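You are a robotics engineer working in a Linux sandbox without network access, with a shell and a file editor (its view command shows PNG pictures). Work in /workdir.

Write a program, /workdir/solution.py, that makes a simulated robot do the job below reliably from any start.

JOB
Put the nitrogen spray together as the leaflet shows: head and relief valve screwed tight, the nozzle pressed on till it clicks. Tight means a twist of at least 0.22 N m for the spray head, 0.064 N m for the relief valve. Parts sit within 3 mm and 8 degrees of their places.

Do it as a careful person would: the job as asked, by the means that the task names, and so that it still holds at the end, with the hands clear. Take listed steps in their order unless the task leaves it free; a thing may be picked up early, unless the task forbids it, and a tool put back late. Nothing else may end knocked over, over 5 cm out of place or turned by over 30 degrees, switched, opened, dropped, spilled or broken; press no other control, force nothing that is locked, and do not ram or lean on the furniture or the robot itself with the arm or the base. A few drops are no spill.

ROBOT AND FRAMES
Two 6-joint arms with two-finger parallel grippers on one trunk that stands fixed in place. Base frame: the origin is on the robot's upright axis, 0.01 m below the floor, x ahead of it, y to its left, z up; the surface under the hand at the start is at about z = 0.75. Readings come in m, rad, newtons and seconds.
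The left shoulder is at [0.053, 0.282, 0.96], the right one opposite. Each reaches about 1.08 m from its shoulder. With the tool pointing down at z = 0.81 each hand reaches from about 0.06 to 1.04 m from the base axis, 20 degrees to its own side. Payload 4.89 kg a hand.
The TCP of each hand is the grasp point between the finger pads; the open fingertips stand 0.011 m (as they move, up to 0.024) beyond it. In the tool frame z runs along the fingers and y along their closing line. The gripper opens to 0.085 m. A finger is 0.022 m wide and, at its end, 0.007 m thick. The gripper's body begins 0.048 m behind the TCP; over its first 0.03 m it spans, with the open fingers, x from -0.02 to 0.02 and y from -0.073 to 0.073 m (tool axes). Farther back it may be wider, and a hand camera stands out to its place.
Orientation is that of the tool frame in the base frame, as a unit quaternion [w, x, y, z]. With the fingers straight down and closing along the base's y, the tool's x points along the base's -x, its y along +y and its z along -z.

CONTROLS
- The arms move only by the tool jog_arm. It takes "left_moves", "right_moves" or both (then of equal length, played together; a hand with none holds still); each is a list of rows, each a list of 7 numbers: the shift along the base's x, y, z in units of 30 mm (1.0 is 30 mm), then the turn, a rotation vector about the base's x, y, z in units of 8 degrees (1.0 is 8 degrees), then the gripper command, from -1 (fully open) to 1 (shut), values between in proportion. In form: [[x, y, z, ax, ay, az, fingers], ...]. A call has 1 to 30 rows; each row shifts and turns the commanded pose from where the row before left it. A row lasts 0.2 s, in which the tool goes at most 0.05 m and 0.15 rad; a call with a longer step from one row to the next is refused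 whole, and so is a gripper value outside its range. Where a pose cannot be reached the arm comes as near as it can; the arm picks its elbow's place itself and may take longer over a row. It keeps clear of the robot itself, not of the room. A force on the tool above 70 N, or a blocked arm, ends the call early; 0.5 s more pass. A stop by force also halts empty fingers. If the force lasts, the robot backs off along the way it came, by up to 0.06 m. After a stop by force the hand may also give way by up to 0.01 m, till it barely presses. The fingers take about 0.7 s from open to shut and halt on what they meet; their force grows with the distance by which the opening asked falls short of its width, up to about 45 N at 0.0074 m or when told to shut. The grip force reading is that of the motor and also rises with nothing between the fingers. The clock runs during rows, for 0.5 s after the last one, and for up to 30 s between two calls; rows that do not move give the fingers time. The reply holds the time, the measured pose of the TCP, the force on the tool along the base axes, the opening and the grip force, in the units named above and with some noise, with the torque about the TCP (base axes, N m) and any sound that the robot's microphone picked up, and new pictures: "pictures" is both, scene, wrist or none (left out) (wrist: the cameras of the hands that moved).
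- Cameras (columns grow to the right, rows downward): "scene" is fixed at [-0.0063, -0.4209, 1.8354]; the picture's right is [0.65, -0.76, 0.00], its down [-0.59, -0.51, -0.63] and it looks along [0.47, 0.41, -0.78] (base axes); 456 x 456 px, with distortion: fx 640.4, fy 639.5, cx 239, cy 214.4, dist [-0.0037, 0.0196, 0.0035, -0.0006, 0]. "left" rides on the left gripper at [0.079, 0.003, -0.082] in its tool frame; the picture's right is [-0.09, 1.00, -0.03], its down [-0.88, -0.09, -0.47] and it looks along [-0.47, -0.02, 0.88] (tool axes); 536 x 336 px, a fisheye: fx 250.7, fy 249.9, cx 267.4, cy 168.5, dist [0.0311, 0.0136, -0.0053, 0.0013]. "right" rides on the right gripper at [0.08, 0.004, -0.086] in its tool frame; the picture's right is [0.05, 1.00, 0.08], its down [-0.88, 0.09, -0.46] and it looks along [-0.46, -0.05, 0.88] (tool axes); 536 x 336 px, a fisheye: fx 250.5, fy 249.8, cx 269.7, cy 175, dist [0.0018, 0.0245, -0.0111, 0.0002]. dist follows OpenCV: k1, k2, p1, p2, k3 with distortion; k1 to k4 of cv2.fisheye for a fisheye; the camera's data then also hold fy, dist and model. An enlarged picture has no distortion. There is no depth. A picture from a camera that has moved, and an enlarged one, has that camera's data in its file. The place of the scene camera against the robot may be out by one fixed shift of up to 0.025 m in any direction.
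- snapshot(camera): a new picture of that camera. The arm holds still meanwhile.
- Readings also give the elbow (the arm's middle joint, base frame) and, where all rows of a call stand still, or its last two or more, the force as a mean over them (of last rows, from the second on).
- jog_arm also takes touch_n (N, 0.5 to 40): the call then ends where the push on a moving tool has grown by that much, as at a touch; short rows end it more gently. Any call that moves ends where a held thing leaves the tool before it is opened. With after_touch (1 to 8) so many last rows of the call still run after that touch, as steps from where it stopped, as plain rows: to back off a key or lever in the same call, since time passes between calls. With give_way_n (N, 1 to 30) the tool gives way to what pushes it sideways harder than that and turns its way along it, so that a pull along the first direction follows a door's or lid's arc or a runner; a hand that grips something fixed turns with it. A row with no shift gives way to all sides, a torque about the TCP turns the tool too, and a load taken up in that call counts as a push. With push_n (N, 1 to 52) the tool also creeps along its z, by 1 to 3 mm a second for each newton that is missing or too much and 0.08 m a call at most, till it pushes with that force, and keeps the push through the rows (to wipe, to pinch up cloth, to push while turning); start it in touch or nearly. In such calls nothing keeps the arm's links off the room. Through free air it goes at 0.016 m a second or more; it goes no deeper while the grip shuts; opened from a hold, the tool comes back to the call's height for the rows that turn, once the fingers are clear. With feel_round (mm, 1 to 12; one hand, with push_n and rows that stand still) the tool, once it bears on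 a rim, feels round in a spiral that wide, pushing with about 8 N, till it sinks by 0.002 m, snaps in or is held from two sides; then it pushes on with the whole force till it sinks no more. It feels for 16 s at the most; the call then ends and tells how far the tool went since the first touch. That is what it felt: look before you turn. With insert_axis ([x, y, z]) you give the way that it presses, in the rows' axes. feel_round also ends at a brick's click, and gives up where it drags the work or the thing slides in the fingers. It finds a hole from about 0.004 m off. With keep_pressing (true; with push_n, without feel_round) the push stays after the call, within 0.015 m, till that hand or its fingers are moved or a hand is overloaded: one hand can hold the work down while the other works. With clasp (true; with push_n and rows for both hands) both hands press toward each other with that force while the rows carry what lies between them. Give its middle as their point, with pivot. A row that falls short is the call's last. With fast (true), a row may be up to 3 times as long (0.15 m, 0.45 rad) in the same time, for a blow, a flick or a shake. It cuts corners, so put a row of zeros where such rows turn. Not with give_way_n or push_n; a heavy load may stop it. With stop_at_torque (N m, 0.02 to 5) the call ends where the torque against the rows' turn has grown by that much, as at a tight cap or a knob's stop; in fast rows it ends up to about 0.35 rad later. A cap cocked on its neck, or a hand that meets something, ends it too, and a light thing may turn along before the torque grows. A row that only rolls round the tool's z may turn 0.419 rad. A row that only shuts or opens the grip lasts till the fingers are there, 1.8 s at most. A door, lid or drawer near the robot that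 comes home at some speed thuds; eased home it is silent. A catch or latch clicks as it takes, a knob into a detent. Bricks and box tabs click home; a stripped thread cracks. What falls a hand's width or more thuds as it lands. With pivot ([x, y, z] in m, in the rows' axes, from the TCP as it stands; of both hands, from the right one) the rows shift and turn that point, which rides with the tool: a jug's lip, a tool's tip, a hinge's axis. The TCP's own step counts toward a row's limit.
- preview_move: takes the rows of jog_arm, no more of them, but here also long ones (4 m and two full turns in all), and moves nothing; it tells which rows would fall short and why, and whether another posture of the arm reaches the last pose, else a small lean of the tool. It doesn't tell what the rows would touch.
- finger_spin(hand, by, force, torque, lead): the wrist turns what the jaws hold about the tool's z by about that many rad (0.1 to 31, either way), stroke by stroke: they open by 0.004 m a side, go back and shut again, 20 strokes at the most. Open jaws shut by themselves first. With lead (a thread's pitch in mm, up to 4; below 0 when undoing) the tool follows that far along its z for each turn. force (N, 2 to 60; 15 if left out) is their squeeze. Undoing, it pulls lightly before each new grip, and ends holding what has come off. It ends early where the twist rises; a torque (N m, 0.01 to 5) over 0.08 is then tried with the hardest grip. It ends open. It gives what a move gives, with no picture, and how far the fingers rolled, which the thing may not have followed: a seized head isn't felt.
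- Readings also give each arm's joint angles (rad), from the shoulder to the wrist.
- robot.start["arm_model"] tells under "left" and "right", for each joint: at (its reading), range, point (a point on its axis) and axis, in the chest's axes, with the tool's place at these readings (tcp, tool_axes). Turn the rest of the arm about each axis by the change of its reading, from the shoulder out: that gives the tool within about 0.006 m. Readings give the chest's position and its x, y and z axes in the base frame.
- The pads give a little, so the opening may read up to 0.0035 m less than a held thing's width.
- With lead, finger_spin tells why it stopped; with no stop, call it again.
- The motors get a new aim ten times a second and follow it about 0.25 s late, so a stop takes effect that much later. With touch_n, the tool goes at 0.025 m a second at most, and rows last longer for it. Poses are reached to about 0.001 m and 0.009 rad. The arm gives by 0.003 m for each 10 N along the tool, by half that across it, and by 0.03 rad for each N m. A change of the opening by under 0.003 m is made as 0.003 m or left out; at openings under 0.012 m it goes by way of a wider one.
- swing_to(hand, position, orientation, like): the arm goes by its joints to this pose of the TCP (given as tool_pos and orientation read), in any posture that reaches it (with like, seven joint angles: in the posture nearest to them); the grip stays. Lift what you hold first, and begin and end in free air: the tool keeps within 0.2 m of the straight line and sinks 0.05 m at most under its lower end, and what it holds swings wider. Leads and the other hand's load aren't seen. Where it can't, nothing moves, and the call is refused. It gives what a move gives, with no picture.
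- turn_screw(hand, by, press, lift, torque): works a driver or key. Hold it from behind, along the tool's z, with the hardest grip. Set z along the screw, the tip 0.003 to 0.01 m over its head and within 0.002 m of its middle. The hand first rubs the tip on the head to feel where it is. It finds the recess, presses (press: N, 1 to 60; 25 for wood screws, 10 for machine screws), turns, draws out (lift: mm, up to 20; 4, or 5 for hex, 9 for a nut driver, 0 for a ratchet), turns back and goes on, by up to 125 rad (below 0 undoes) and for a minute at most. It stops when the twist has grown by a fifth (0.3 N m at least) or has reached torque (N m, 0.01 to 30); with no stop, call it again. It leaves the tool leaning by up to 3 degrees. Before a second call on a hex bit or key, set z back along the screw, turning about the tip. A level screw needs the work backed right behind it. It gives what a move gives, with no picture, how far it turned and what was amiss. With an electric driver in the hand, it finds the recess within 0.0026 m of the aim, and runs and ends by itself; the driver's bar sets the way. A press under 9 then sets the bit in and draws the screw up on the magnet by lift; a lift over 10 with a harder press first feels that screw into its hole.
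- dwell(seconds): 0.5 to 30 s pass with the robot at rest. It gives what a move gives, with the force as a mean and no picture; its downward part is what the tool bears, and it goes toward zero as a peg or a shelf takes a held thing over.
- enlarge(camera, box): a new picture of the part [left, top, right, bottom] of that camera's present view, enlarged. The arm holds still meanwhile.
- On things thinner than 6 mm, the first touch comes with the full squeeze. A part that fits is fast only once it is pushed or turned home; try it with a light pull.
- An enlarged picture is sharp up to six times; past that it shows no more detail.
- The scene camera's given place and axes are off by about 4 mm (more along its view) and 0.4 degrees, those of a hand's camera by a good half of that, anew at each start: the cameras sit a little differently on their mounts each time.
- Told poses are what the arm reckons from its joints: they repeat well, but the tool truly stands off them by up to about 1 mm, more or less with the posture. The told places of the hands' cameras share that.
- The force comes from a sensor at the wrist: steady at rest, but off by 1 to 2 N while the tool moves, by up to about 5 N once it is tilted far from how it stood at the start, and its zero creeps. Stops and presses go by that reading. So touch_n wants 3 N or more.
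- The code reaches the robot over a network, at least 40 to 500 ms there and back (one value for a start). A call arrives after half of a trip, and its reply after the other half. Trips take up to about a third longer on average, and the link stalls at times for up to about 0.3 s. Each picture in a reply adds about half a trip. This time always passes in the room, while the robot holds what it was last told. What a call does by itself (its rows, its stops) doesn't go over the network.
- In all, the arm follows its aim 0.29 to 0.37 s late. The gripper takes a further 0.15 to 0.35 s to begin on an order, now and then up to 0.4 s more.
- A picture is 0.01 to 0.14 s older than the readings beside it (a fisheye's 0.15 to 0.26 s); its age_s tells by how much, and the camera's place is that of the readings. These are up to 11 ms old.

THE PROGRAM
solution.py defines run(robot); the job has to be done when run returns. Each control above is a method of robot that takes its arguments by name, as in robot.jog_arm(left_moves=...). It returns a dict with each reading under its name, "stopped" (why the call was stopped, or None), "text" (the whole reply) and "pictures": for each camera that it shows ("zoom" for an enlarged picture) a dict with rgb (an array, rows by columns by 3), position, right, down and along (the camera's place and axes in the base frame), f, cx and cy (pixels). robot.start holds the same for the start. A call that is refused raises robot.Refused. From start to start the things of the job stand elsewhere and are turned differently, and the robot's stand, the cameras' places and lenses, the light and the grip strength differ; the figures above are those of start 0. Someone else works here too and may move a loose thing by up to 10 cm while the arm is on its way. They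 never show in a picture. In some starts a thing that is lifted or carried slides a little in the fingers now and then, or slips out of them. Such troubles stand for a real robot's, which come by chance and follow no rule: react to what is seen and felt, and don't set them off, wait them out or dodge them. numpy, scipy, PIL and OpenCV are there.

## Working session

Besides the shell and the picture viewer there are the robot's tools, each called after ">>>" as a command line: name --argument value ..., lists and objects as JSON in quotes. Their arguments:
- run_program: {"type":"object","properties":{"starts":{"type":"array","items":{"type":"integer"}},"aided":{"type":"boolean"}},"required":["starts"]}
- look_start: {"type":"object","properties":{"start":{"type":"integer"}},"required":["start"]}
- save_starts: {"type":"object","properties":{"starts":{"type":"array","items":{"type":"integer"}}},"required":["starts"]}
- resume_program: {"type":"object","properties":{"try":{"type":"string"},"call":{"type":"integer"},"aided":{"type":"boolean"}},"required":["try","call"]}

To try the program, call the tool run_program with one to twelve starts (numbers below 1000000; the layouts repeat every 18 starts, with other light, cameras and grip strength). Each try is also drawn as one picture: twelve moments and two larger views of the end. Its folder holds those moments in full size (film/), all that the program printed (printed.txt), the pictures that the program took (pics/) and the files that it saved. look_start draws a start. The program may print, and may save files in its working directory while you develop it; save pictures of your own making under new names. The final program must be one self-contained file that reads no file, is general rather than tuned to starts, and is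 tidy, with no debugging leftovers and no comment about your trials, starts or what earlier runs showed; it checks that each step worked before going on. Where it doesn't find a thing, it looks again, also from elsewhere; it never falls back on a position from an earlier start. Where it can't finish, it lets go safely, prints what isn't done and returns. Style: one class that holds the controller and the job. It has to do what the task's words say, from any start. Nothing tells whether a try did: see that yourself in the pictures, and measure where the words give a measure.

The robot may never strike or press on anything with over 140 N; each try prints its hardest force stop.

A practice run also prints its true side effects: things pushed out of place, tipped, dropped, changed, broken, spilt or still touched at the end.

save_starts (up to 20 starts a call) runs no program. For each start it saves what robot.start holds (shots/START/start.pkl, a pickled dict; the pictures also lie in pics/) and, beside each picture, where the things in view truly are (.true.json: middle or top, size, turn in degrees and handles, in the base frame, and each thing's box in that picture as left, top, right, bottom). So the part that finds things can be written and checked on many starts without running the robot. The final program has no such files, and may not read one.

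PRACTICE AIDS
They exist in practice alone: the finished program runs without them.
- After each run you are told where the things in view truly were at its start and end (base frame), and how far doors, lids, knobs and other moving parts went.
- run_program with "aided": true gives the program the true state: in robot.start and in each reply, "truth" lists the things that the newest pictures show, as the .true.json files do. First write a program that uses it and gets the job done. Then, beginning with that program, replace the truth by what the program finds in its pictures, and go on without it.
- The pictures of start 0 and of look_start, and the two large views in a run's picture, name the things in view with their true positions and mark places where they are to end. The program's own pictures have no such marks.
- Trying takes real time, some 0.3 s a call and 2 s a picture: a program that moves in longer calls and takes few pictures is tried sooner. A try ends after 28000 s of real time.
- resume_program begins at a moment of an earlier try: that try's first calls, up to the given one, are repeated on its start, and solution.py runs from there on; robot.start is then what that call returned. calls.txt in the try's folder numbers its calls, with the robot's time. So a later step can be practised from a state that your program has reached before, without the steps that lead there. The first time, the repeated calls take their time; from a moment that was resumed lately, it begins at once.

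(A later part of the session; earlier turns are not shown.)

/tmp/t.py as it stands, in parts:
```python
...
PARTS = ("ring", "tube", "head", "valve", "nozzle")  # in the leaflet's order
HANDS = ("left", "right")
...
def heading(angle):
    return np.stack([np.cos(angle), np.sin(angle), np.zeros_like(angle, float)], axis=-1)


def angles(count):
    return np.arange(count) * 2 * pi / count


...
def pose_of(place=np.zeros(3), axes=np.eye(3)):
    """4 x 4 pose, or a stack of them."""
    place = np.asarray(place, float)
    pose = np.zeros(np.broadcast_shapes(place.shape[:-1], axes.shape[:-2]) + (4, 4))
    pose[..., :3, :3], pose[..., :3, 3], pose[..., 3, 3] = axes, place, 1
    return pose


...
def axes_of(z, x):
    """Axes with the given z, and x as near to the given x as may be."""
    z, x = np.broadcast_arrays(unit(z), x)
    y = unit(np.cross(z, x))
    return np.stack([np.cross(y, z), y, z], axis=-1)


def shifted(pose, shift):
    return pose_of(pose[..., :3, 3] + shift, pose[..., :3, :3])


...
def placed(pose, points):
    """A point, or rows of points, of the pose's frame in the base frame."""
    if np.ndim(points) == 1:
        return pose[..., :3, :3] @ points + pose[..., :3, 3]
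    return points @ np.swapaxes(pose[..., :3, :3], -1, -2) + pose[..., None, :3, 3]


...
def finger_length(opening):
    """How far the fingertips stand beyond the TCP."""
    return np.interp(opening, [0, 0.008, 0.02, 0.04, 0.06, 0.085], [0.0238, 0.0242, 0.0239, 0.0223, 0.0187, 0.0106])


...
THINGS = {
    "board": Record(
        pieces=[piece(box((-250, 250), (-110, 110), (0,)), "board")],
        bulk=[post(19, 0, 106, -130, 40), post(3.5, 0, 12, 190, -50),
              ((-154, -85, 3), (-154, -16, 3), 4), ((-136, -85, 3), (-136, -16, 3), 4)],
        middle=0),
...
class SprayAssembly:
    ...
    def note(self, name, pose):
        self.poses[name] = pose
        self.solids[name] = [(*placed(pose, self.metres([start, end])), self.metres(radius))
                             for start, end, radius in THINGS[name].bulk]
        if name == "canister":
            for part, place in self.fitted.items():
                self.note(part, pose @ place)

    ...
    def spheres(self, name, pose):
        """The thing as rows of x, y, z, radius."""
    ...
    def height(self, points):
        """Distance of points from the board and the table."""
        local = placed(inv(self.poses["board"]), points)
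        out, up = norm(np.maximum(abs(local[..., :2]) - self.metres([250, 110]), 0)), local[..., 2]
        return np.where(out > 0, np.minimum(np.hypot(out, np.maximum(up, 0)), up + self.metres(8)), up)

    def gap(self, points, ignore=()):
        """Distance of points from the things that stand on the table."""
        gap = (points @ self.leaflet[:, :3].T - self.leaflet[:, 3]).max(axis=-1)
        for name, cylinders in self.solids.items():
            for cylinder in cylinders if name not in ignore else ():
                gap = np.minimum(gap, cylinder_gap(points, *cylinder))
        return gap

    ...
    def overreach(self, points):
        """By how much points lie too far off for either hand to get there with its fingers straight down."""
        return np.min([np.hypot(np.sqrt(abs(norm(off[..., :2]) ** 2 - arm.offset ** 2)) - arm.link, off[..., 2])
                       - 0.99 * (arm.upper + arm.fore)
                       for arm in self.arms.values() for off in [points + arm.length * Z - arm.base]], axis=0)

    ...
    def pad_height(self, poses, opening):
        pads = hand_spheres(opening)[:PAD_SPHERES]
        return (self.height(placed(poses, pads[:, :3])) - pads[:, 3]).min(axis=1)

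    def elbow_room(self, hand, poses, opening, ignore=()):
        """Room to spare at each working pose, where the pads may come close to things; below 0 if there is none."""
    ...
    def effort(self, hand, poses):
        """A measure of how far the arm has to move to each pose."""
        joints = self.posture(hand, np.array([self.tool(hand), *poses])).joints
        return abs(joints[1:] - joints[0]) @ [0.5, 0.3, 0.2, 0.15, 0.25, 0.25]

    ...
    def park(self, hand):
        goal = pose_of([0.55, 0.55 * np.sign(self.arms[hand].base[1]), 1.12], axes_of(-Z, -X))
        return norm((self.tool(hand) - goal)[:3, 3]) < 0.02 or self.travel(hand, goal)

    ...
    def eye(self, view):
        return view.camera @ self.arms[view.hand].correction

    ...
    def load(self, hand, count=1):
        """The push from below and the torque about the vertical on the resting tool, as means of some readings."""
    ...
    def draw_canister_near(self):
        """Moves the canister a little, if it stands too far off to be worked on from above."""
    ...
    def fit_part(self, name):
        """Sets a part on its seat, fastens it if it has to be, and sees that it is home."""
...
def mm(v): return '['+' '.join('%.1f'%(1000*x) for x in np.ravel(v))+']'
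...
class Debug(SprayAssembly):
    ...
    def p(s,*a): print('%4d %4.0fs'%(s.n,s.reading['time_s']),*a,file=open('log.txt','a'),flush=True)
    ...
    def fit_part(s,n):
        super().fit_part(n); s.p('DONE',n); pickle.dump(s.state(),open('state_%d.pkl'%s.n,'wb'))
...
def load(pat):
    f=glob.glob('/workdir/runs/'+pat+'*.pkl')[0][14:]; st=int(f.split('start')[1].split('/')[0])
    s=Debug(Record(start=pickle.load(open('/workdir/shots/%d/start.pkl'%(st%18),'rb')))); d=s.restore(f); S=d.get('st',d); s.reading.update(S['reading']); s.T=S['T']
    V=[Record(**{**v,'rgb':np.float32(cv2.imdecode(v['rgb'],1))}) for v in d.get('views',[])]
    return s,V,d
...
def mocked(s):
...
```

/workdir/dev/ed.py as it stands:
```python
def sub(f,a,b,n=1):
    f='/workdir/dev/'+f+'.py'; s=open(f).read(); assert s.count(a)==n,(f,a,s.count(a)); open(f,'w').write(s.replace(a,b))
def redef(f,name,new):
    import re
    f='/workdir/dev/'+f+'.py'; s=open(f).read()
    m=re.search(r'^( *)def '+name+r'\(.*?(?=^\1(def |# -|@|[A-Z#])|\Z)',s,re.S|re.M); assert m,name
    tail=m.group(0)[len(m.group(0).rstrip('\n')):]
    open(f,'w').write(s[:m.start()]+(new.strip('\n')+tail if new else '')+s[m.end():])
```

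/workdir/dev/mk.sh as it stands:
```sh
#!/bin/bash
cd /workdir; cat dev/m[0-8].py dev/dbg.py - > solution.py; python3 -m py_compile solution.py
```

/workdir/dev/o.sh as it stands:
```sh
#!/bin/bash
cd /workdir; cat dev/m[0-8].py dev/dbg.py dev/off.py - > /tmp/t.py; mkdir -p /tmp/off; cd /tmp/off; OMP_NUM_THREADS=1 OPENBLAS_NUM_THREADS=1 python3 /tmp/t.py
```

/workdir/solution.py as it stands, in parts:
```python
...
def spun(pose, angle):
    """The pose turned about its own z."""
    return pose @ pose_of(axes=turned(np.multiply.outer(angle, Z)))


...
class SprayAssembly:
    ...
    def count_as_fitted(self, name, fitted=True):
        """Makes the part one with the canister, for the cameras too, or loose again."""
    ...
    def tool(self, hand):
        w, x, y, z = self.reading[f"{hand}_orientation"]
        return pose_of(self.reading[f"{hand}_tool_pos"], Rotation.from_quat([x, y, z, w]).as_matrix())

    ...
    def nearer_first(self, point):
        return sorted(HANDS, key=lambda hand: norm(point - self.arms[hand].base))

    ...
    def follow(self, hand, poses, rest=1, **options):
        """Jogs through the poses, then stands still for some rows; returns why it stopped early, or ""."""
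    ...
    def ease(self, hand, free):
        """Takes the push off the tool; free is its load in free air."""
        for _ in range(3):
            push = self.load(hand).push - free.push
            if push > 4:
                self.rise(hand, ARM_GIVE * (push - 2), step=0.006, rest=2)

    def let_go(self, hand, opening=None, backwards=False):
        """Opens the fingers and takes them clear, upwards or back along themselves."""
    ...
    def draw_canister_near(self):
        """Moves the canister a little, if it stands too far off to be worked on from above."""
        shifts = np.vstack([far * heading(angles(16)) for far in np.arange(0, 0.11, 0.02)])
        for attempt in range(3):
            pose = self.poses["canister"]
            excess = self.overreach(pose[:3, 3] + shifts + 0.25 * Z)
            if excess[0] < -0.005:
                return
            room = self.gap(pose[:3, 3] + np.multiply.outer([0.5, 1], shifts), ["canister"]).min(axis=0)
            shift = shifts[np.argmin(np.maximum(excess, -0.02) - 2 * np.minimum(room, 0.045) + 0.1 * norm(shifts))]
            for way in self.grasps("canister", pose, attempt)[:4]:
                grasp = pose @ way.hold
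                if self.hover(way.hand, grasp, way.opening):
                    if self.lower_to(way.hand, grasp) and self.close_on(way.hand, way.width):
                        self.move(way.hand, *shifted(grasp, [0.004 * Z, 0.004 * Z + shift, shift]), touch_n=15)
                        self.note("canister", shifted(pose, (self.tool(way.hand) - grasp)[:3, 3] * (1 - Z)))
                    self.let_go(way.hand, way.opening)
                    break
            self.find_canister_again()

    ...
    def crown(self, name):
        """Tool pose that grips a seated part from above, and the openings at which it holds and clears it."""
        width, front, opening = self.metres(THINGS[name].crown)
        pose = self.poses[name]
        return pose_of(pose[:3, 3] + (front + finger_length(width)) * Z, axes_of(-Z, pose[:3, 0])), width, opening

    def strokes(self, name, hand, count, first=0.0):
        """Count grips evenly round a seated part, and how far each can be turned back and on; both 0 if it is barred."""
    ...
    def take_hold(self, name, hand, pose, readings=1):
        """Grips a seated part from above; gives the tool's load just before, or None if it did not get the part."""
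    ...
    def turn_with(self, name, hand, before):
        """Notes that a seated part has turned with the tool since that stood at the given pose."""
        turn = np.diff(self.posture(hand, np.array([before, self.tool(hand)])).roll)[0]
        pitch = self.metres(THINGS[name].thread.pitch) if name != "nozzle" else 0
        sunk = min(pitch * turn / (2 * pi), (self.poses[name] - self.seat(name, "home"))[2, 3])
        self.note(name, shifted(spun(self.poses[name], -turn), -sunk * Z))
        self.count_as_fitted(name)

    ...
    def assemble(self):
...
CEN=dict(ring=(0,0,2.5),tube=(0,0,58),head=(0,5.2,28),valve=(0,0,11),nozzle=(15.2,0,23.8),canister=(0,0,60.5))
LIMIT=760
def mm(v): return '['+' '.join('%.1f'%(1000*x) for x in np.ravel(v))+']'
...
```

```bash
cd /workdir/dev; python3 - <<'E'
from ed import *
redef('m4','shoves','''
    def shoves(self, name):
        """Hands, poses and shifts with which shut fingertips can push a part to a better place; the best first.

        An upright side of the pads pushes best, as a face that overhangs a round part soon jams on it.
        """
        body, middle = self.spheres(name, self.poses[name]), self.middle(name, self.poses[name])
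        off, radii, choices = body[:, :3] - middle, body[:, 3], []
        leans = list(itertools.product((-40, -20, 0, 20, 40), range(-54, 55, 18), (0, 90, 180, 270)))
        axes = Rotation.from_euler("YXZ", leans, degrees=True).as_matrix()
        for way in heading(angles(24)):
            path = np.linspace(middle, middle + 0.045 * way, 6)
            room = (self.gap(path[:, None] + off, [name]) - radii).min(axis=1)
            if room.min() < min(room[0], 0) - 0.001 or (self.height(path[-1] + off) - radii).min() < -0.004:
                continue
            merit = min(room[-1], 0.05) - 2 * max(self.overreach(path[-1] + 0.08 * Z) + 0.06, 0)
            aside = abs(off @ np.cross(way, Z)) - radii
            rear, touch = ((off @ way - radii)[aside < limit].min(initial=0) for limit in (0.014, 0))
            poses = pose_of(middle + (rear - 0.017) * way, axes_of(-Z, way) @ axes) @ pose_of(-finger_length(0) * Z)
            shift = (touch - rear + 0.054) * way
            low = np.minimum(self.pad_height(poses, 0), self.pad_height(shifted(poses, shift), 0))
            for hand in HANDS:
                free = shifted(poses, (0.0025 - low)[:, None] * Z)
                for share, lift in ((0, 0), (1, 0), (0.33, 0), (0.67, 0), (0, 0.05), (1, 0.05)):
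                    there = shifted(free, share * shift + lift * Z)
                    free = free[self.elbow_room(hand, there, 0, [name] if share else []) > 0.001]
                costs = 0.1 * self.effort(hand, free) - 30 * merit + 3 * abs(free[:, :3, 2] @ way)
                costs += 0.5 * abs(free[:, :3, 1] @ way)
                choices += [(cost, hand, pose, shift) for cost, pose in zip(costs, free)]
        return [choice[1:] for choice in sorted(choices, key=lambda choice: choice[0])]
''')
E
./o.sh < cramp.py | head -1
./o.sh <<'E'
for f in sorted(glob.glob('/workdir/runs/03[01]_start*/07_pick_ring.pkl')):
    s,V,d=load(f[14:-4]); B=inv(s.poses['board'])
    print(f[18:25],*['%s %s g%.0f o%.0f'%(n[0],mm(placed(B,s.middle(n,s.poses[n]))[:2]).replace('.',' .').split(' .')[0]+','+'%.0f]'%(1000*placed(B,s.middle(n,s.poses[n]))[1]),1000*(lambda b:(s.gap(b[:,:3],[n])-b[:,3]).min())(s.spheres(n,s.poses[n])),1000*s.overreach(s.middle(n,s.poses[n])+.03*Z)) for n in PARTS[1:]])
E
```

```text
[(('head', 'NO SHOVE'), 2), (('head', 'ok'), 45), (('head', 'shove ok'), 1), (('nozzle', 'NO SHOVE'), 3), (('nozzle', 'ok'), 42), (('nozzle', 'shove ok'), 3), (('ring', 'NO SHOVE'), 1), (('ring', 'ok'), 43), (('ring', 'shove ok'), 1), (('ring', 'shove then none'), 3), (('tube', 'ok'), 48), (('valve', 'NO SHOVE'), 1), (('valve', 'ok'), 41), (('valve', 'shove ok'), 5), (('valve', 'shove then none'), 1)]
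start0/ t [-2,80] g20 o-136 h [164,80] g44 o-204 v [115,-78] g62 o-313 n [194,-107] g48 o-384
start1/ t [-176,57] g6 o-229 h [42,70] g58 o-137 v [-32,-144] g68 o-324 n [207,-5] g29 o-273
start2/ t [-141,123] g10 o-284 h [0,-35] g-35 o-160 v [271,-92] g90 o-191 n [105,-164] g91 o-83
start3/ t [-38,88] g33 o-214 h [197,10] g30 o-215 v [158,-82] g30 o-115 n [210,-101] g14 o-116
start4/ t [85,93] g54 o-221 h [198,40] g54 o-254 v [81,-139] g90 o-39 n [-71,-2] g17 o-148
start6/ t [175,193] g-31 o34 h [-76,55] g5 o-142 v [57,-36] g16 o-173 n [158,-134] g78 o-295
start10 t [-74,100] g13 o-258 h [-37,37] g27 o-184 v [210,-102] g47 o-114 n [33,-150] g75 o12
start11 t [-42,145] g1 o-345 h [129,74] g23 o-225 v [141,-123] g73 o-47 n [111,16] g23 o-166
start13 t [12,63] g3 o-180 h [-71,59] g6 o-217 v [-83,-122] g50 o-55 n [111,-44] g31 o-89
start14 t [-34,85] g47 o-13 h [-219,51] g56 o-95 v [-82,-3] g29 o-83 n [-3,-130] g54 o-231
start15 t [-40,58] g-1 o-176 h [-13,67] g-2 o-171 v [104,-77] g65 o-98 n [-110,-127] g40 o-48
start17 t [-127,121] g32 o-278 h [45,66] g17 o-145 v [100,-137] g96 o14 n [56,14] g18 o-106
start5/ t [-107,86] g-1 o-196 h [95,101] g40 o-319 v [90,-28] g48 o-199 n [-3,-133] g57 o-64
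start7/ t [-49,49] g31 o-219 h [175,71] g48 o-261 v [9,-133] g50 o-27 n [141,-62] g39 o-129
start9/ t [117,109] g34 o-40 h [-14,40] g19 o-115 v [-72,-143] g72 o-291 n [179,-95] g11 o-254
```

```bash
cd /workdir/dev; cat > mc.py <<'E'
import multiprocessing as mp
F=[f for f in sorted(glob.glob('/workdir/runs/03[01]_start*/0[78]_pick_ring.pkl'))]
def job(k,show=False):
    rng=np.random.default_rng(k); t=time.time()
    s,V,d=load(F[k%len(F)][14:-4]); m=mocked(s); L=[]; s.p=lambda *a:L.append(' '.join(str(x)[:60] for x in a)); s.st=lambda h,t:L.append(t)
    for h in HANDS: s.rise(h,.1); s.park(h)
    sh=rng.uniform(-.04,.04,3)*[1,1.5,0]
    for n in list(s.poses): s.note(n,shifted(s.poses[n],sh))
    s.leaflet[:,3]+=s.leaflet[:,:3]@sh
    for n in PARTS[1:]: s.solids.pop(n,None)
    for name in PARTS[1:]:
        body=s.spheres(name,np.eye(4))
        while True:
            rise=radians(THINGS[name].rests[0]); a=rng.uniform(0,2*pi)
            xy=[rng.uniform(-.2,.21),rng.uniform(.03,.13) if name in('head','tube') else rng.uniform(-.15,.02),0]
            P=pose_of(placed(s.poses['board'],np.array(xy)),axes_of(np.cos(rise)*heading(a)+np.sin(rise)*Z,heading(a+pi/2)*rng.choice([1,-1]))); P=shifted(P,P[:3,3]-s.middle(name,P))
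            pts=placed(P,body[:,:3]); P=shifted(P,(s.floor-s.height(pts*(1-Z)+s.floor*Z)-pts[:,2]+body[:,3]).max()*Z)
            if (s.gap(placed(P,body[:,:3]),[name])-body[:,3]).min()>(.005 if name in('head','tube') else .014) and s.overreach(s.middle(name,P)+.03*Z)<.018: break
        s.note(name,P)
    done=0; err=''
    try:
        s.draw_canister_near()
        for n in PARTS: m.turn=0; s.fit_part(n); done+=1
    except RuntimeError as e:
        b=s.spheres(n,s.poses[n]); err='%s at %s g%.0f o%.0f can %s'%(e,mm(placed(inv(s.poses['board']),s.middle(n,s.poses[n]))[:2]),1000*(s.gap(b[:,:3],[n])-b[:,3]).min(),1000*s.overreach(s.middle(n,s.poses[n])+.03*Z),s.poses['canister'][:2,3].round(2))
    except Exception: err=traceback.format_exc(limit=-2)
    if show: print('\n'.join(L)); return s
    return k,err,sum('put down' in l for l in L),sum('shove to' in l for l in L),sum('no route' in l for l in L),round(time.time()-t)
def mc(ks):
    R=[]
    with mp.Pool(2) as p:
        for r in p.imap_unordered(job,ks):
            R.append(r)
            if r[1] or r[2]>5 or r[5]>40: print(*r,flush=True)
    print(len(R),'runs',sum(bool(r[1]) for r in R),'failed',sum(r[3]>0 for r in R),'shoved',np.bincount([r[2] for r in R]))
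E
(cat mc.py; echo "mc(range(120))") | timeout 1500 ./o.sh > /tmp/mc.txt 2>&1; cat /tmp/mc.txt
```

```text
21 there is no room to press the nozzle on at [-6.6 -55.9] g-3 o-13 can [0.81 0.01] 1 0 0 3
33  8 0 0 9
84  6 0 0 6
120 runs 1 failed 9 shoved [30 48 27 12  1  0  1  0  1]
```

```bash
cd /workdir/dev; python3 - <<'E'
from ed import *
sub('m4',"if excess[0] < -0.005:","if excess[0] < -0.024:")
sub('m4',"np.maximum(excess, -0.02)","np.maximum(excess, -0.035)")
E
cat > t4.py <<'E'

class Undo(Debug):
    def undo(s,name,step,push,count):
        grips=(2,pi/2) if name=='head' else (72,)
        hand=max(s.nearer_first(s.poses[name][:3,3]),key=lambda h:min(s.strokes(name,h,*grips)[1].max(),1))
        poses,back,on=s.strokes(name,hand,*grips)
        free=s.take_hold(name,hand,poses[np.minimum(back,on+1).argmax()],8)
        s.follow(hand,[],rest=5,push_n=push); t0=s.tool(hand); out=[]
        for k in range(count):
            s.follow(hand,[spun(s.tool(hand),radians(step))],rest=0,push_n=push)
            out.append('%.0f'%(-100*(s.load(hand).torque-free.torque)))
        s.p('UNDO',name,' '.join(out)); s.turn_with(name,hand,t0); s.ease(hand,free); s.let_go(hand,s.crown(name)[2])
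    def fit_part(s,n):
        super().fit_part(n)
        if n=='head': s.undo(n,-1,45,10); s.count_as_fitted(n,False); super().fit_part(n)
        if n=='nozzle': s.undo('valve',-2,11,16)
def run(robot):
    s=Undo(robot)
    s.assemble()
    s.p('END cpu %.0f'%time.process_time())
E
./mk.sh < t4.py; sed -i 's/^LIMIT=760/LIMIT=900/' ../solution.py; ((cat mc.py; echo "mc(range(120,520))") | timeout 2400 ./o.sh > /tmp/mc.txt 2>&1 &)
```

```text
(no output)
```

>>> run_program --starts '[18,19,20,21,22,34,23,24,26,28,32,35]' --aided true

```text
start 18: the program ran to its end; ended at 987 s after 518 calls; force stops 0; side effects: none; picture: runs/041_start18/film.png
truly, at the start (base frame, m): sealing ring middle [0.613, 0.172, 0.768], turned -94.0 degrees; dip tube middle [0.736, 0.024, 0.765], turned -65.0 degrees; spray head middle [0.711, -0.143, 0.785], turned 67.0 degrees; relief valve middle [0.562, -0.084, 0.766], turned -128.0 degrees; spray nozzle middle [0.539, -0.177, 0.762], turned -11.0 degrees; spray canister middle [0.61, 0.028, 0.818], turned -95.0 degrees; red lead middle [0.518, -0.483, 0.753]; nitrogen spray board middle [0.649, 0.025, 0.804], turned -95.0 degrees; blue lead middle [0.59, -0.515, 0.753]; nitrogen spray leaflet middle [0.908, 0.057, 0.876], turned -97.0 degrees; black lead middle [0.679, 0.562, 0.753]; yellow lead middle [0.64, 0.584, 0.756]; red plug middle [0.535, -0.591, 0.756], turned 163.0 degrees
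truly, at the end (base frame, m): sealing ring middle [0.612, 0.035, 0.864], turned -119.0 degrees; dip tube middle [0.612, 0.036, 0.838], turned 71.0 degrees; spray head middle [0.613, 0.031, 0.894], turned -168.0 degrees; relief valve middle [0.629, 0.04, 0.923], turned -130.0 degrees; spray nozzle middle [0.58, 0.029, 0.936], turned -169.0 degrees; red plug middle [0.535, -0.591, 0.756], turned 163.0 degrees; red plug middle [0.491, -0.588, 0.756], turned 154.0 degrees; blue lead middle [0.59, -0.515, 0.753]; blue plug middle [0.555, -0.633, 0.756], turned 8.0 degrees; red lead middle [0.518, -0.483, 0.753]; yellow plug middle [0.554, 0.649, 0.756], turned 34.0 degrees; yellow lead middle [0.64, 0.584, 0.756]; blue plug middle [0.674, -0.594, 0.756], turned 82.0 degrees; black lead middle [0.679, 0.562, 0.753]; yellow plug middle [0.592, 0.701, 0.756], turned 30.0 degrees; black plug middle [0.652, 0.672, 0.756], turned 179.0 degrees
The ring is in place.
The tube is in place.
The head is in place.
The valve is in place.
The nozzle is in place.

start 19: the program ran to its end; ended at 662 s after 290 calls; force stops 0; side effects: none; picture: runs/041_start19/film.png
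truly, at the start (base frame, m): sealing ring middle [0.61, 0.147, 0.751], turned -96.0 degrees; dip tube middle [0.711, 0.182, 0.75], turned -170.0 degrees; spray head middle [0.738, -0.026, 0.767], turned -54.0 degrees; relief valve middle [0.516, 0.036, 0.742], turned 8.0 degrees; spray nozzle middle [0.661, -0.179, 0.745], turned 153.0 degrees; spray canister middle [0.624, 0.007, 0.798], turned -87.0 degrees; nitrogen spray board middle [0.662, 0.009, 0.785], turned -87.0 degrees
truly, at the end (base frame, m): sealing ring middle [0.622, 0.005, 0.842], turned -105.0 degrees; dip tube middle [0.622, 0.005, 0.817], turned -73.0 degrees; spray head middle [0.618, 0.007, 0.876], turned 80.0 degrees; relief valve middle [0.516, 0.036, 0.742], turned 8.0 degrees; spray nozzle middle [0.661, -0.179, 0.745], turned 153.0 degrees; yellow lead middle [0.563, 0.567, 0.736]; red plug middle [0.565, -0.629, 0.74], turned 164.0 degrees; yellow plug middle [0.468, 0.626, 0.74], turned 49.0 degrees; black plug middle [0.63, 0.618, 0.74], turned 145.0 degrees; black lead middle [0.644, 0.521, 0.736]; red lead middle [0.466, -0.607, 0.736]; red plug middle [0.56, -0.67, 0.74], turned 125.0 degrees; black plug middle [0.649, 0.629, 0.74], turned 47.0 degrees; blue plug middle [0.664, -0.614, 0.74], turned 44.0 degrees; yellow plug middle [0.534, 0.689, 0.74], turned 16.0 degrees; blue lead middle [0.681, -0.508, 0.736]
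The ring is in place.
The tube is in place.
Stopped: the head did not go home. Not done: head, valve, nozzle.

start 20: the program ran to its end; ended at 1232 s after 559 calls; force stops 0; side effects: none; picture: runs/041_start20/film.png
truly, at the start (base frame, m): sealing ring middle [0.76, -0.053, 0.764], turned 87.0 degrees; dip tube middle [0.591, -0.068, 0.759], turned 57.0 degrees; spray head middle [0.632, 0.172, 0.78], turned 5.0 degrees; relief valve middle [0.783, 0.358, 0.755], turned -14.0 degrees; spray nozzle middle [0.844, 0.189, 0.751], turned -120.0 degrees; nitrogen spray leaflet middle [0.448, 0.04, 0.87], turned 87.0 degrees; spray canister middle [0.74, 0.083, 0.811], turned 92.0 degrees; nitrogen spray board middle [0.703, 0.082, 0.798], turned 92.0 degrees
truly, at the end (base frame, m): sealing ring middle [0.747, 0.08, 0.855], turned 104.0 degrees; dip tube middle [0.748, 0.08, 0.83], turned -108.0 degrees; spray head middle [0.751, 0.083, 0.883], turned -34.0 degrees; relief valve middle [0.735, 0.089, 0.91], turned -35.0 degrees; spray nozzle middle [0.774, 0.062, 0.922], turned -35.0 degrees; blue lead middle [0.588, 0.58, 0.75]; blue plug middle [0.601, 0.684, 0.753], turned 132.0 degrees; blue plug middle [0.692, 0.644, 0.753], turned 142.0 degrees; black lead middle [0.704, -0.476, 0.75]; black plug middle [0.745, -0.58, 0.753], turned 8.0 degrees; red lead middle [0.767, 0.602, 0.75]; black plug middle [0.783, -0.541, 0.753], turned 7.0 degrees; red plug middle [0.74, 0.707, 0.753], turned -35.0 degrees; yellow lead middle [0.787, -0.467, 0.75]
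The ring is in place.
The tube is in place.
The head is in place.
The valve is in place.
The nozzle is in place.

start 21: the program ran to its end; ended at 1407 s after 579 calls; force stops 0; side effects: none; picture: runs/041_start21/film.png
truly, at the start (base frame, m): sealing ring middle [0.799, -0.15, 0.761], turned -81.0 degrees; dip tube middle [0.666, -0.052, 0.756], turned 89.0 degrees; spray head middle [0.724, 0.184, 0.778], turned -153.0 degrees; relief valve middle [0.816, 0.156, 0.759], turned 38.0 degrees; spray nozzle middle [0.812, 0.207, 0.755], turned -130.0 degrees; nitrogen spray leaflet middle [0.477, -0.071, 0.874], turned 94.0 degrees; blue lead middle [0.724, 0.46, 0.745]; spray canister middle [0.783, -0.005, 0.811], turned 94.0 degrees; nitrogen spray board middle [0.744, -0.007, 0.797], turned 94.0 degrees; blue plug middle [0.7, 0.558, 0.749], turned 177.0 degrees
truly, at the end (base frame, m): sealing ring middle [0.788, -0.001, 0.858], turned 134.0 degrees; dip tube middle [0.787, -0.001, 0.831], turned -71.0 degrees; spray head middle [0.792, -0.003, 0.888], turned -104.0 degrees; relief valve middle [0.791, 0.016, 0.917], turned 21.0 degrees; spray nozzle middle [0.779, -0.033, 0.93], turned -106.0 degrees; blue plug middle [0.7, 0.558, 0.749], turned 177.0 degrees; blue plug middle [0.752, 0.573, 0.749], turned -164.0 degrees; blue lead middle [0.724, 0.46, 0.745]; black plug middle [0.772, -0.571, 0.749], turned -8.0 degrees; red plug middle [0.767, 0.619, 0.749], turned -31.0 degrees; red lead middle [0.796, 0.514, 0.745]
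The ring is in place.
The tube is in place.
The head is in place.
The valve is in place.
The nozzle is in place.

start 22: the program ran to its end; ended at 1203 s after 576 calls; force stops 0; side effects: none; picture: runs/041_start22/film.png
truly, at the start (base frame, m): sealing ring middle [0.82, -0.159, 0.755], turned 95.0 degrees; dip tube middle [0.636, 0.037, 0.754], turned 18.0 degrees; spray head middle [0.666, 0.147, 0.771], turned 159.0 degrees; relief valve middle [0.866, 0.072, 0.746], turned 170.0 degrees; spray nozzle middle [0.78, -0.109, 0.749], turned 30.0 degrees; nitrogen spray leaflet middle [0.461, -0.088, 0.87], turned 103.0 degrees; spray canister middle [0.783, -0.028, 0.801], turned 101.0 degrees; nitrogen spray board middle [0.746, -0.036, 0.789], turned 101.0 degrees; blue lead middle [0.667, 0.446, 0.741]; blue plug middle [0.605, 0.525, 0.744], turned -117.0 degrees
truly, at the end (base frame, m): sealing ring middle [0.794, -0.021, 0.845], turned 112.0 degrees; dip tube middle [0.795, -0.022, 0.82], turned 120.0 degrees; spray head middle [0.79, -0.019, 0.873], turned 60.0 degrees; relief valve middle [0.786, -0.036, 0.9], turned 41.0 degrees; spray nozzle middle [0.81, 0.005, 0.912], turned 59.0 degrees; blue plug middle [0.605, 0.525, 0.744], turned -117.0 degrees; blue plug middle [0.64, 0.557, 0.744], turned -31.0 degrees; red plug middle [0.686, 0.587, 0.744], turned -33.0 degrees; blue lead middle [0.667, 0.446, 0.741]; red plug middle [0.729, 0.596, 0.744], turned -37.0 degrees; red lead middle [0.729, 0.488, 0.741]
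The ring is in place.
The tube is in place.
The head is in place.
The valve is in place.
The nozzle is in place.

start 34: the program ran to its end; ended at 1022 s after 467 calls; force stops 0; side effects: none; picture: runs/041_start34/film.png
truly, at the start (base frame, m): sealing ring middle [0.699, 0.091, 0.758], turned -77.0 degrees; dip tube middle [0.828, 0.129, 0.757], turned -154.0 degrees; spray head middle [0.82, 0.003, 0.774], turned -17.0 degrees; relief valve middle [0.697, 0.182, 0.756], turned -114.0 degrees; spray nozzle middle [0.692, -0.184, 0.748], turned 110.0 degrees; yellow lead middle [0.557, 0.405, 0.743]; spray canister middle [0.743, -0.041, 0.805], turned -76.0 degrees; black lead middle [0.701, 0.492, 0.745]; yellow plug middle [0.559, 0.518, 0.747], turned 143.0 degrees; yellow plug middle [0.509, 0.513, 0.747], turned 34.0 degrees; black plug middle [0.631, 0.535, 0.747], turned -102.0 degrees; black plug middle [0.624, 0.575, 0.748], turned -12.0 degrees; nitrogen spray board middle [0.779, -0.032, 0.792], turned -76.0 degrees
truly, at the end (base frame, m): sealing ring middle [0.746, -0.045, 0.849], turned -75.0 degrees; dip tube middle [0.747, -0.043, 0.824], turned 77.0 degrees; spray head middle [0.745, -0.039, 0.877], turned 14.0 degrees; relief valve middle [0.73, -0.047, 0.905], turned 136.0 degrees; spray nozzle middle [0.777, -0.036, 0.916], turned 14.0 degrees; yellow plug middle [0.559, 0.518, 0.747], turned 143.0 degrees; yellow plug middle [0.509, 0.513, 0.747], turned 34.0 degrees; black plug middle [0.624, 0.575, 0.748], turned -12.0 degrees; black plug middle [0.631, 0.535, 0.747], turned -102.0 degrees; yellow lead middle [0.557, 0.405, 0.743]; black lead middle [0.701, 0.492, 0.745]; red lead middle [0.765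, -0.583, 0.743]
The ring is in place.
The tube is in place.
The head is in place.
The valve is in place.
The nozzle is in place.

start 23: the program ran to its end; ended at 1361 s after 591 calls; force stops 0; side effects: none; picture: runs/041_start23/film.png
truly, at the start (base frame, m): sealing ring middle [0.787, -0.023, 0.76], turned -77.0 degrees; dip tube middle [0.654, 0.0, 0.755], turned -82.0 degrees; spray head middle [0.618, 0.205, 0.776], turned -23.0 degrees; relief valve middle [0.745, 0.205, 0.758], turned -111.0 degrees; spray nozzle middle [0.871, 0.106, 0.746], turned -3.0 degrees; blue lead middle [0.624, 0.615, 0.745]; nitrogen spray leaflet middle [0.453, 0.094, 0.872], turned 88.0 degrees; red lead middle [0.767, 0.636, 0.745]; spray canister middle [0.763, 0.116, 0.808], turned 95.0 degrees; blue plug middle [0.701, 0.695, 0.749], turned 164.0 degrees; nitrogen spray board middle [0.724, 0.113, 0.795], turned 95.0 degrees; blue plug middle [0.599, 0.737, 0.749], turned -23.0 degrees
truly, at the end (base frame, m): sealing ring middle [0.768, 0.11, 0.853], turned -79.0 degrees; dip tube middle [0.768, 0.111, 0.827], turned 134.0 degrees; spray head middle [0.77, 0.107, 0.882], turned -150.0 degrees; relief valve middle [0.783, 0.12, 0.91], turned -177.0 degrees; spray nozzle middle [0.74, 0.095, 0.922], turned -150.0 degrees; blue lead middle [0.624, 0.615, 0.745]; blue plug middle [0.599, 0.737, 0.749], turned -23.0 degrees; blue plug middle [0.701, 0.695, 0.749], turned 164.0 degrees; black plug middle [0.757, -0.508, 0.749], turned 3.0 degrees; black plug middle [0.784, -0.521, 0.749], turned -11.0 degrees; red lead middle [0.767, 0.636, 0.745]
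The ring is in place.
The tube is in place.
The head is in place.
The valve is in place.
The nozzle is in place.

start 24: the program ran to its end; ended at 1080 s after 549 calls; force stops 0; side effects: none; picture: runs/041_start24/film.png
truly, at the start (base frame, m): sealing ring middle [0.649, 0.136, 0.763], turned 104.0 degrees; dip tube middle [0.828, 0.028, 0.758], turned -30.0 degrees; spray head middle [0.768, 0.101, 0.78], turned -56.0 degrees; relief valve middle [0.706, -0.052, 0.762], turned 159.0 degrees; spray nozzle middle [0.615, -0.172, 0.75], turned -141.0 degrees; spray canister middle [0.692, 0.003, 0.81], turned -77.0 degrees; nitrogen spray board middle [0.728, 0.012, 0.797], turned -77.0 degrees; yellow lead middle [0.472, 0.469, 0.749]
truly, at the end (base frame, m): sealing ring middle [0.699, 0.004, 0.854], turned 102.0 degrees; dip tube middle [0.699, 0.003, 0.829], turned -93.0 degrees; spray head middle [0.703, -0.001, 0.882], turned -129.0 degrees; relief valve middle [0.71, 0.016, 0.91], turned -48.0 degrees; spray nozzle middle [0.68, -0.021, 0.922], turned -129.0 degrees; black plug middle [0.53, 0.606, 0.753], turned -146.0 degrees; yellow plug middle [0.491, 0.574, 0.753], turned 13.0 degrees; black lead middle [0.624, 0.554, 0.749]; black plug middle [0.57, 0.644, 0.753], turned -129.0 degrees; yellow plug middle [0.435, 0.589, 0.753], turned 124.0 degrees; yellow lead middle [0.472, 0.469, 0.749]; red lead middle [0.764, -0.511, 0.749]; red plug middle [0.767, -0.619, 0.753], turned 130.0 degrees
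The ring is in place.
The tube is in place.
The head is in place.
The valve is in place.
The nozzle is in place.

start 26: the program ran to its end; ended at 1456 s after 718 calls; force stops 0; side effects: none; picture: runs/041_start26/film.png
truly, at the start (base frame, m): sealing ring middle [0.774, 0.039, 0.761], turned -77.0 degrees; dip tube middle [0.64, 0.372, 0.76], turned 115.0 degrees; spray head middle [0.635, 0.303, 0.778], turned 172.0 degrees; relief valve middle [0.731, 0.303, 0.759], turned -123.0 degrees; spray nozzle middle [0.718, 0.248, 0.755], turned 172.0 degrees; nitrogen spray leaflet middle [0.473, 0.092, 0.874], turned 96.0 degrees; blue lead middle [0.592, 0.653, 0.745]; spray canister middle [0.74, 0.179, 0.811], turned 99.0 degrees; nitrogen spray board middle [0.701, 0.172, 0.797], turned 99.0 degrees; blue plug middle [0.638, 0.749, 0.749], turned -42.0 degrees; blue plug middle [0.588, 0.763, 0.749], turned -172.0 degrees
truly, at the end (base frame, m): sealing ring middle [0.746, 0.174, 0.857], turned -70.0 degrees; dip tube middle [0.746, 0.176, 0.831], turned -64.0 degrees; spray head middle [0.747, 0.17, 0.888], turned -174.0 degrees; relief valve middle [0.764, 0.177, 0.917], turned 140.0 degrees; spray nozzle middle [0.714, 0.172, 0.93], turned -174.0 degrees; blue lead middle [0.592, 0.653, 0.745]; blue plug middle [0.588, 0.763, 0.749], turned -172.0 degrees; blue plug middle [0.638, 0.749, 0.749], turned -42.0 degrees
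The ring is in place.
The tube is in place.
The head is in place.
The valve is in place.
The nozzle is in place.

start 28: the program ran to its end; ended at 1051 s after 519 calls; force stops 0; side effects: none; picture: runs/041_start28/film.png
truly, at the start (base frame, m): sealing ring middle [0.81, -0.178, 0.766], turned 97.0 degrees; dip tube middle [0.646, -0.122, 0.762], turned 49.0 degrees; spray head middle [0.667, -0.045, 0.783], turned -161.0 degrees; relief valve middle [0.824, 0.176, 0.764], turned -22.0 degrees; spray nozzle middle [0.876, 0.018, 0.752], turned 176.0 degrees; nitrogen spray leaflet middle [0.485, -0.063, 0.874], turned 94.0 degrees; blue lead middle [0.732, 0.497, 0.754]; red lead middle [0.781, 0.481, 0.751]; spray canister middle [0.782, -0.039, 0.814], turned 95.0 degrees; blue plug middle [0.663, 0.551, 0.754], turned -158.0 degrees; nitrogen spray board middle [0.744, -0.042, 0.801], turned 95.0 degrees
truly, at the end (base frame, m): sealing ring middle [0.79, -0.036, 0.859], turned 93.0 degrees; dip tube middle [0.79, -0.035, 0.834], turned 65.0 degrees; spray head middle [0.794, -0.032, 0.889], turned -60.0 degrees; relief valve middle [0.781, -0.02, 0.917], turned 78.0 degrees; spray nozzle middle [0.806, -0.062, 0.93], turned -59.0 degrees; blue plug middle [0.663, 0.551, 0.754], turned -158.0 degrees; blue plug middle [0.679, 0.596, 0.754], turned -150.0 degrees; blue lead middle [0.732, 0.497, 0.754]; red plug middle [0.749, 0.584, 0.755], turned -43.0 degrees; black plug middle [0.738, -0.656, 0.755], turned -6.0 degrees; black lead middle [0.762, -0.541, 0.751]; red plug middle [0.793, 0.588, 0.755], turned -46.0 degrees; red lead middle [0.781, 0.481, 0.751]
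The ring is in place.
The tube is in place.
The head is in place.
The valve is in place.
The nozzle is in place.

start 32: the program ran to its end; ended at 1215 s after 595 calls; force stops 0; side effects: none; picture: runs/041_start32/film.png
truly, at the start (base frame, m): sealing ring middle [0.747, 0.026, 0.76], turned -97.0 degrees; dip tube middle [0.886, -0.048, 0.759], turned -4.0 degrees; spray head middle [0.824, 0.126, 0.776], turned 2.0 degrees; relief valve middle [0.791, -0.021, 0.758], turned 157.0 degrees; spray nozzle middle [0.679, -0.138, 0.747], turned -44.0 degrees; spray canister middle [0.772, -0.11, 0.806], turned -81.0 degrees; black lead middle [0.775, 0.427, 0.745]; black plug middle [0.666, 0.46, 0.749], turned -135.0 degrees; yellow lead middle [0.55, 0.434, 0.745]; yellow plug middle [0.632, 0.52, 0.749], turned -31.0 degrees; yellow plug middle [0.597, 0.529, 0.749], turned -50.0 degrees; nitrogen spray board middle [0.808, -0.104, 0.794], turned -81.0 degrees; black plug middle [0.747, 0.54, 0.749], turned 171.0 degrees
truly, at the end (base frame, m): sealing ring middle [0.78, -0.102, 0.85], turned -104.0 degrees; dip tube middle [0.78, -0.101, 0.825], turned 137.0 degrees; spray head middle [0.784, -0.103, 0.878], turned -113.0 degrees; relief valve middle [0.786, -0.086, 0.905], turned 152.0 degrees; spray nozzle middle [0.767, -0.13, 0.917], turned -115.0 degrees; yellow plug middle [0.597, 0.529, 0.749], turned -50.0 degrees; yellow plug middle [0.632, 0.52, 0.749], turned -31.0 degrees; yellow lead middle [0.55, 0.434, 0.745]; black plug middle [0.666, 0.46, 0.749], turned -135.0 degrees; red lead middle [0.725, -0.601, 0.745]; black plug middle [0.747, 0.54, 0.749], turned 171.0 degrees; red plug middle [0.755, -0.694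, 0.749], turned -136.0 degrees
The ring is in place.
The tube is in place.
The head is in place.
The valve is in place.
The nozzle is in place.

start 35: the program ran to its end; ended at 1210 s after 514 calls; force stops 0; side effects: none; picture: runs/041_start35/film.png
truly, at the start (base frame, m): sealing ring middle [0.819, -0.188, 0.755], turned -96.0 degrees; dip tube middle [0.65, -0.173, 0.746], turned -44.0 degrees; spray head middle [0.71, 0.01, 0.772], turned -8.0 degrees; relief valve middle [0.915, 0.053, 0.746], turned -83.0 degrees; spray nozzle middle [0.781, 0.021, 0.749], turned 63.0 degrees; nitrogen spray leaflet middle [0.506, -0.07, 0.869], turned 87.0 degrees; spray canister middle [0.814, -0.043, 0.803], turned 88.0 degrees; nitrogen spray board middle [0.776, -0.042, 0.79], turned 88.0 degrees
truly, at the end (base frame, m): sealing ring middle [0.818, -0.037, 0.848], turned -86.0 degrees; dip tube middle [0.819, -0.038, 0.823], turned 158.0 degrees; spray head middle [0.814, -0.038, 0.877], turned 83.0 degrees; relief valve middle [0.817, -0.055, 0.906], turned -92.0 degrees; spray nozzle middle [0.823, -0.006, 0.918], turned 84.0 degrees; black plug middle [0.675, -0.667, 0.743], turned -46.0 degrees; black lead middle [0.745, -0.586, 0.74]; black plug middle [0.731, -0.693, 0.743], turned -35.0 degrees
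The ring is in place.
The tube is in place.
The head is in place.
The valve is in place.
The nozzle is in place.
```

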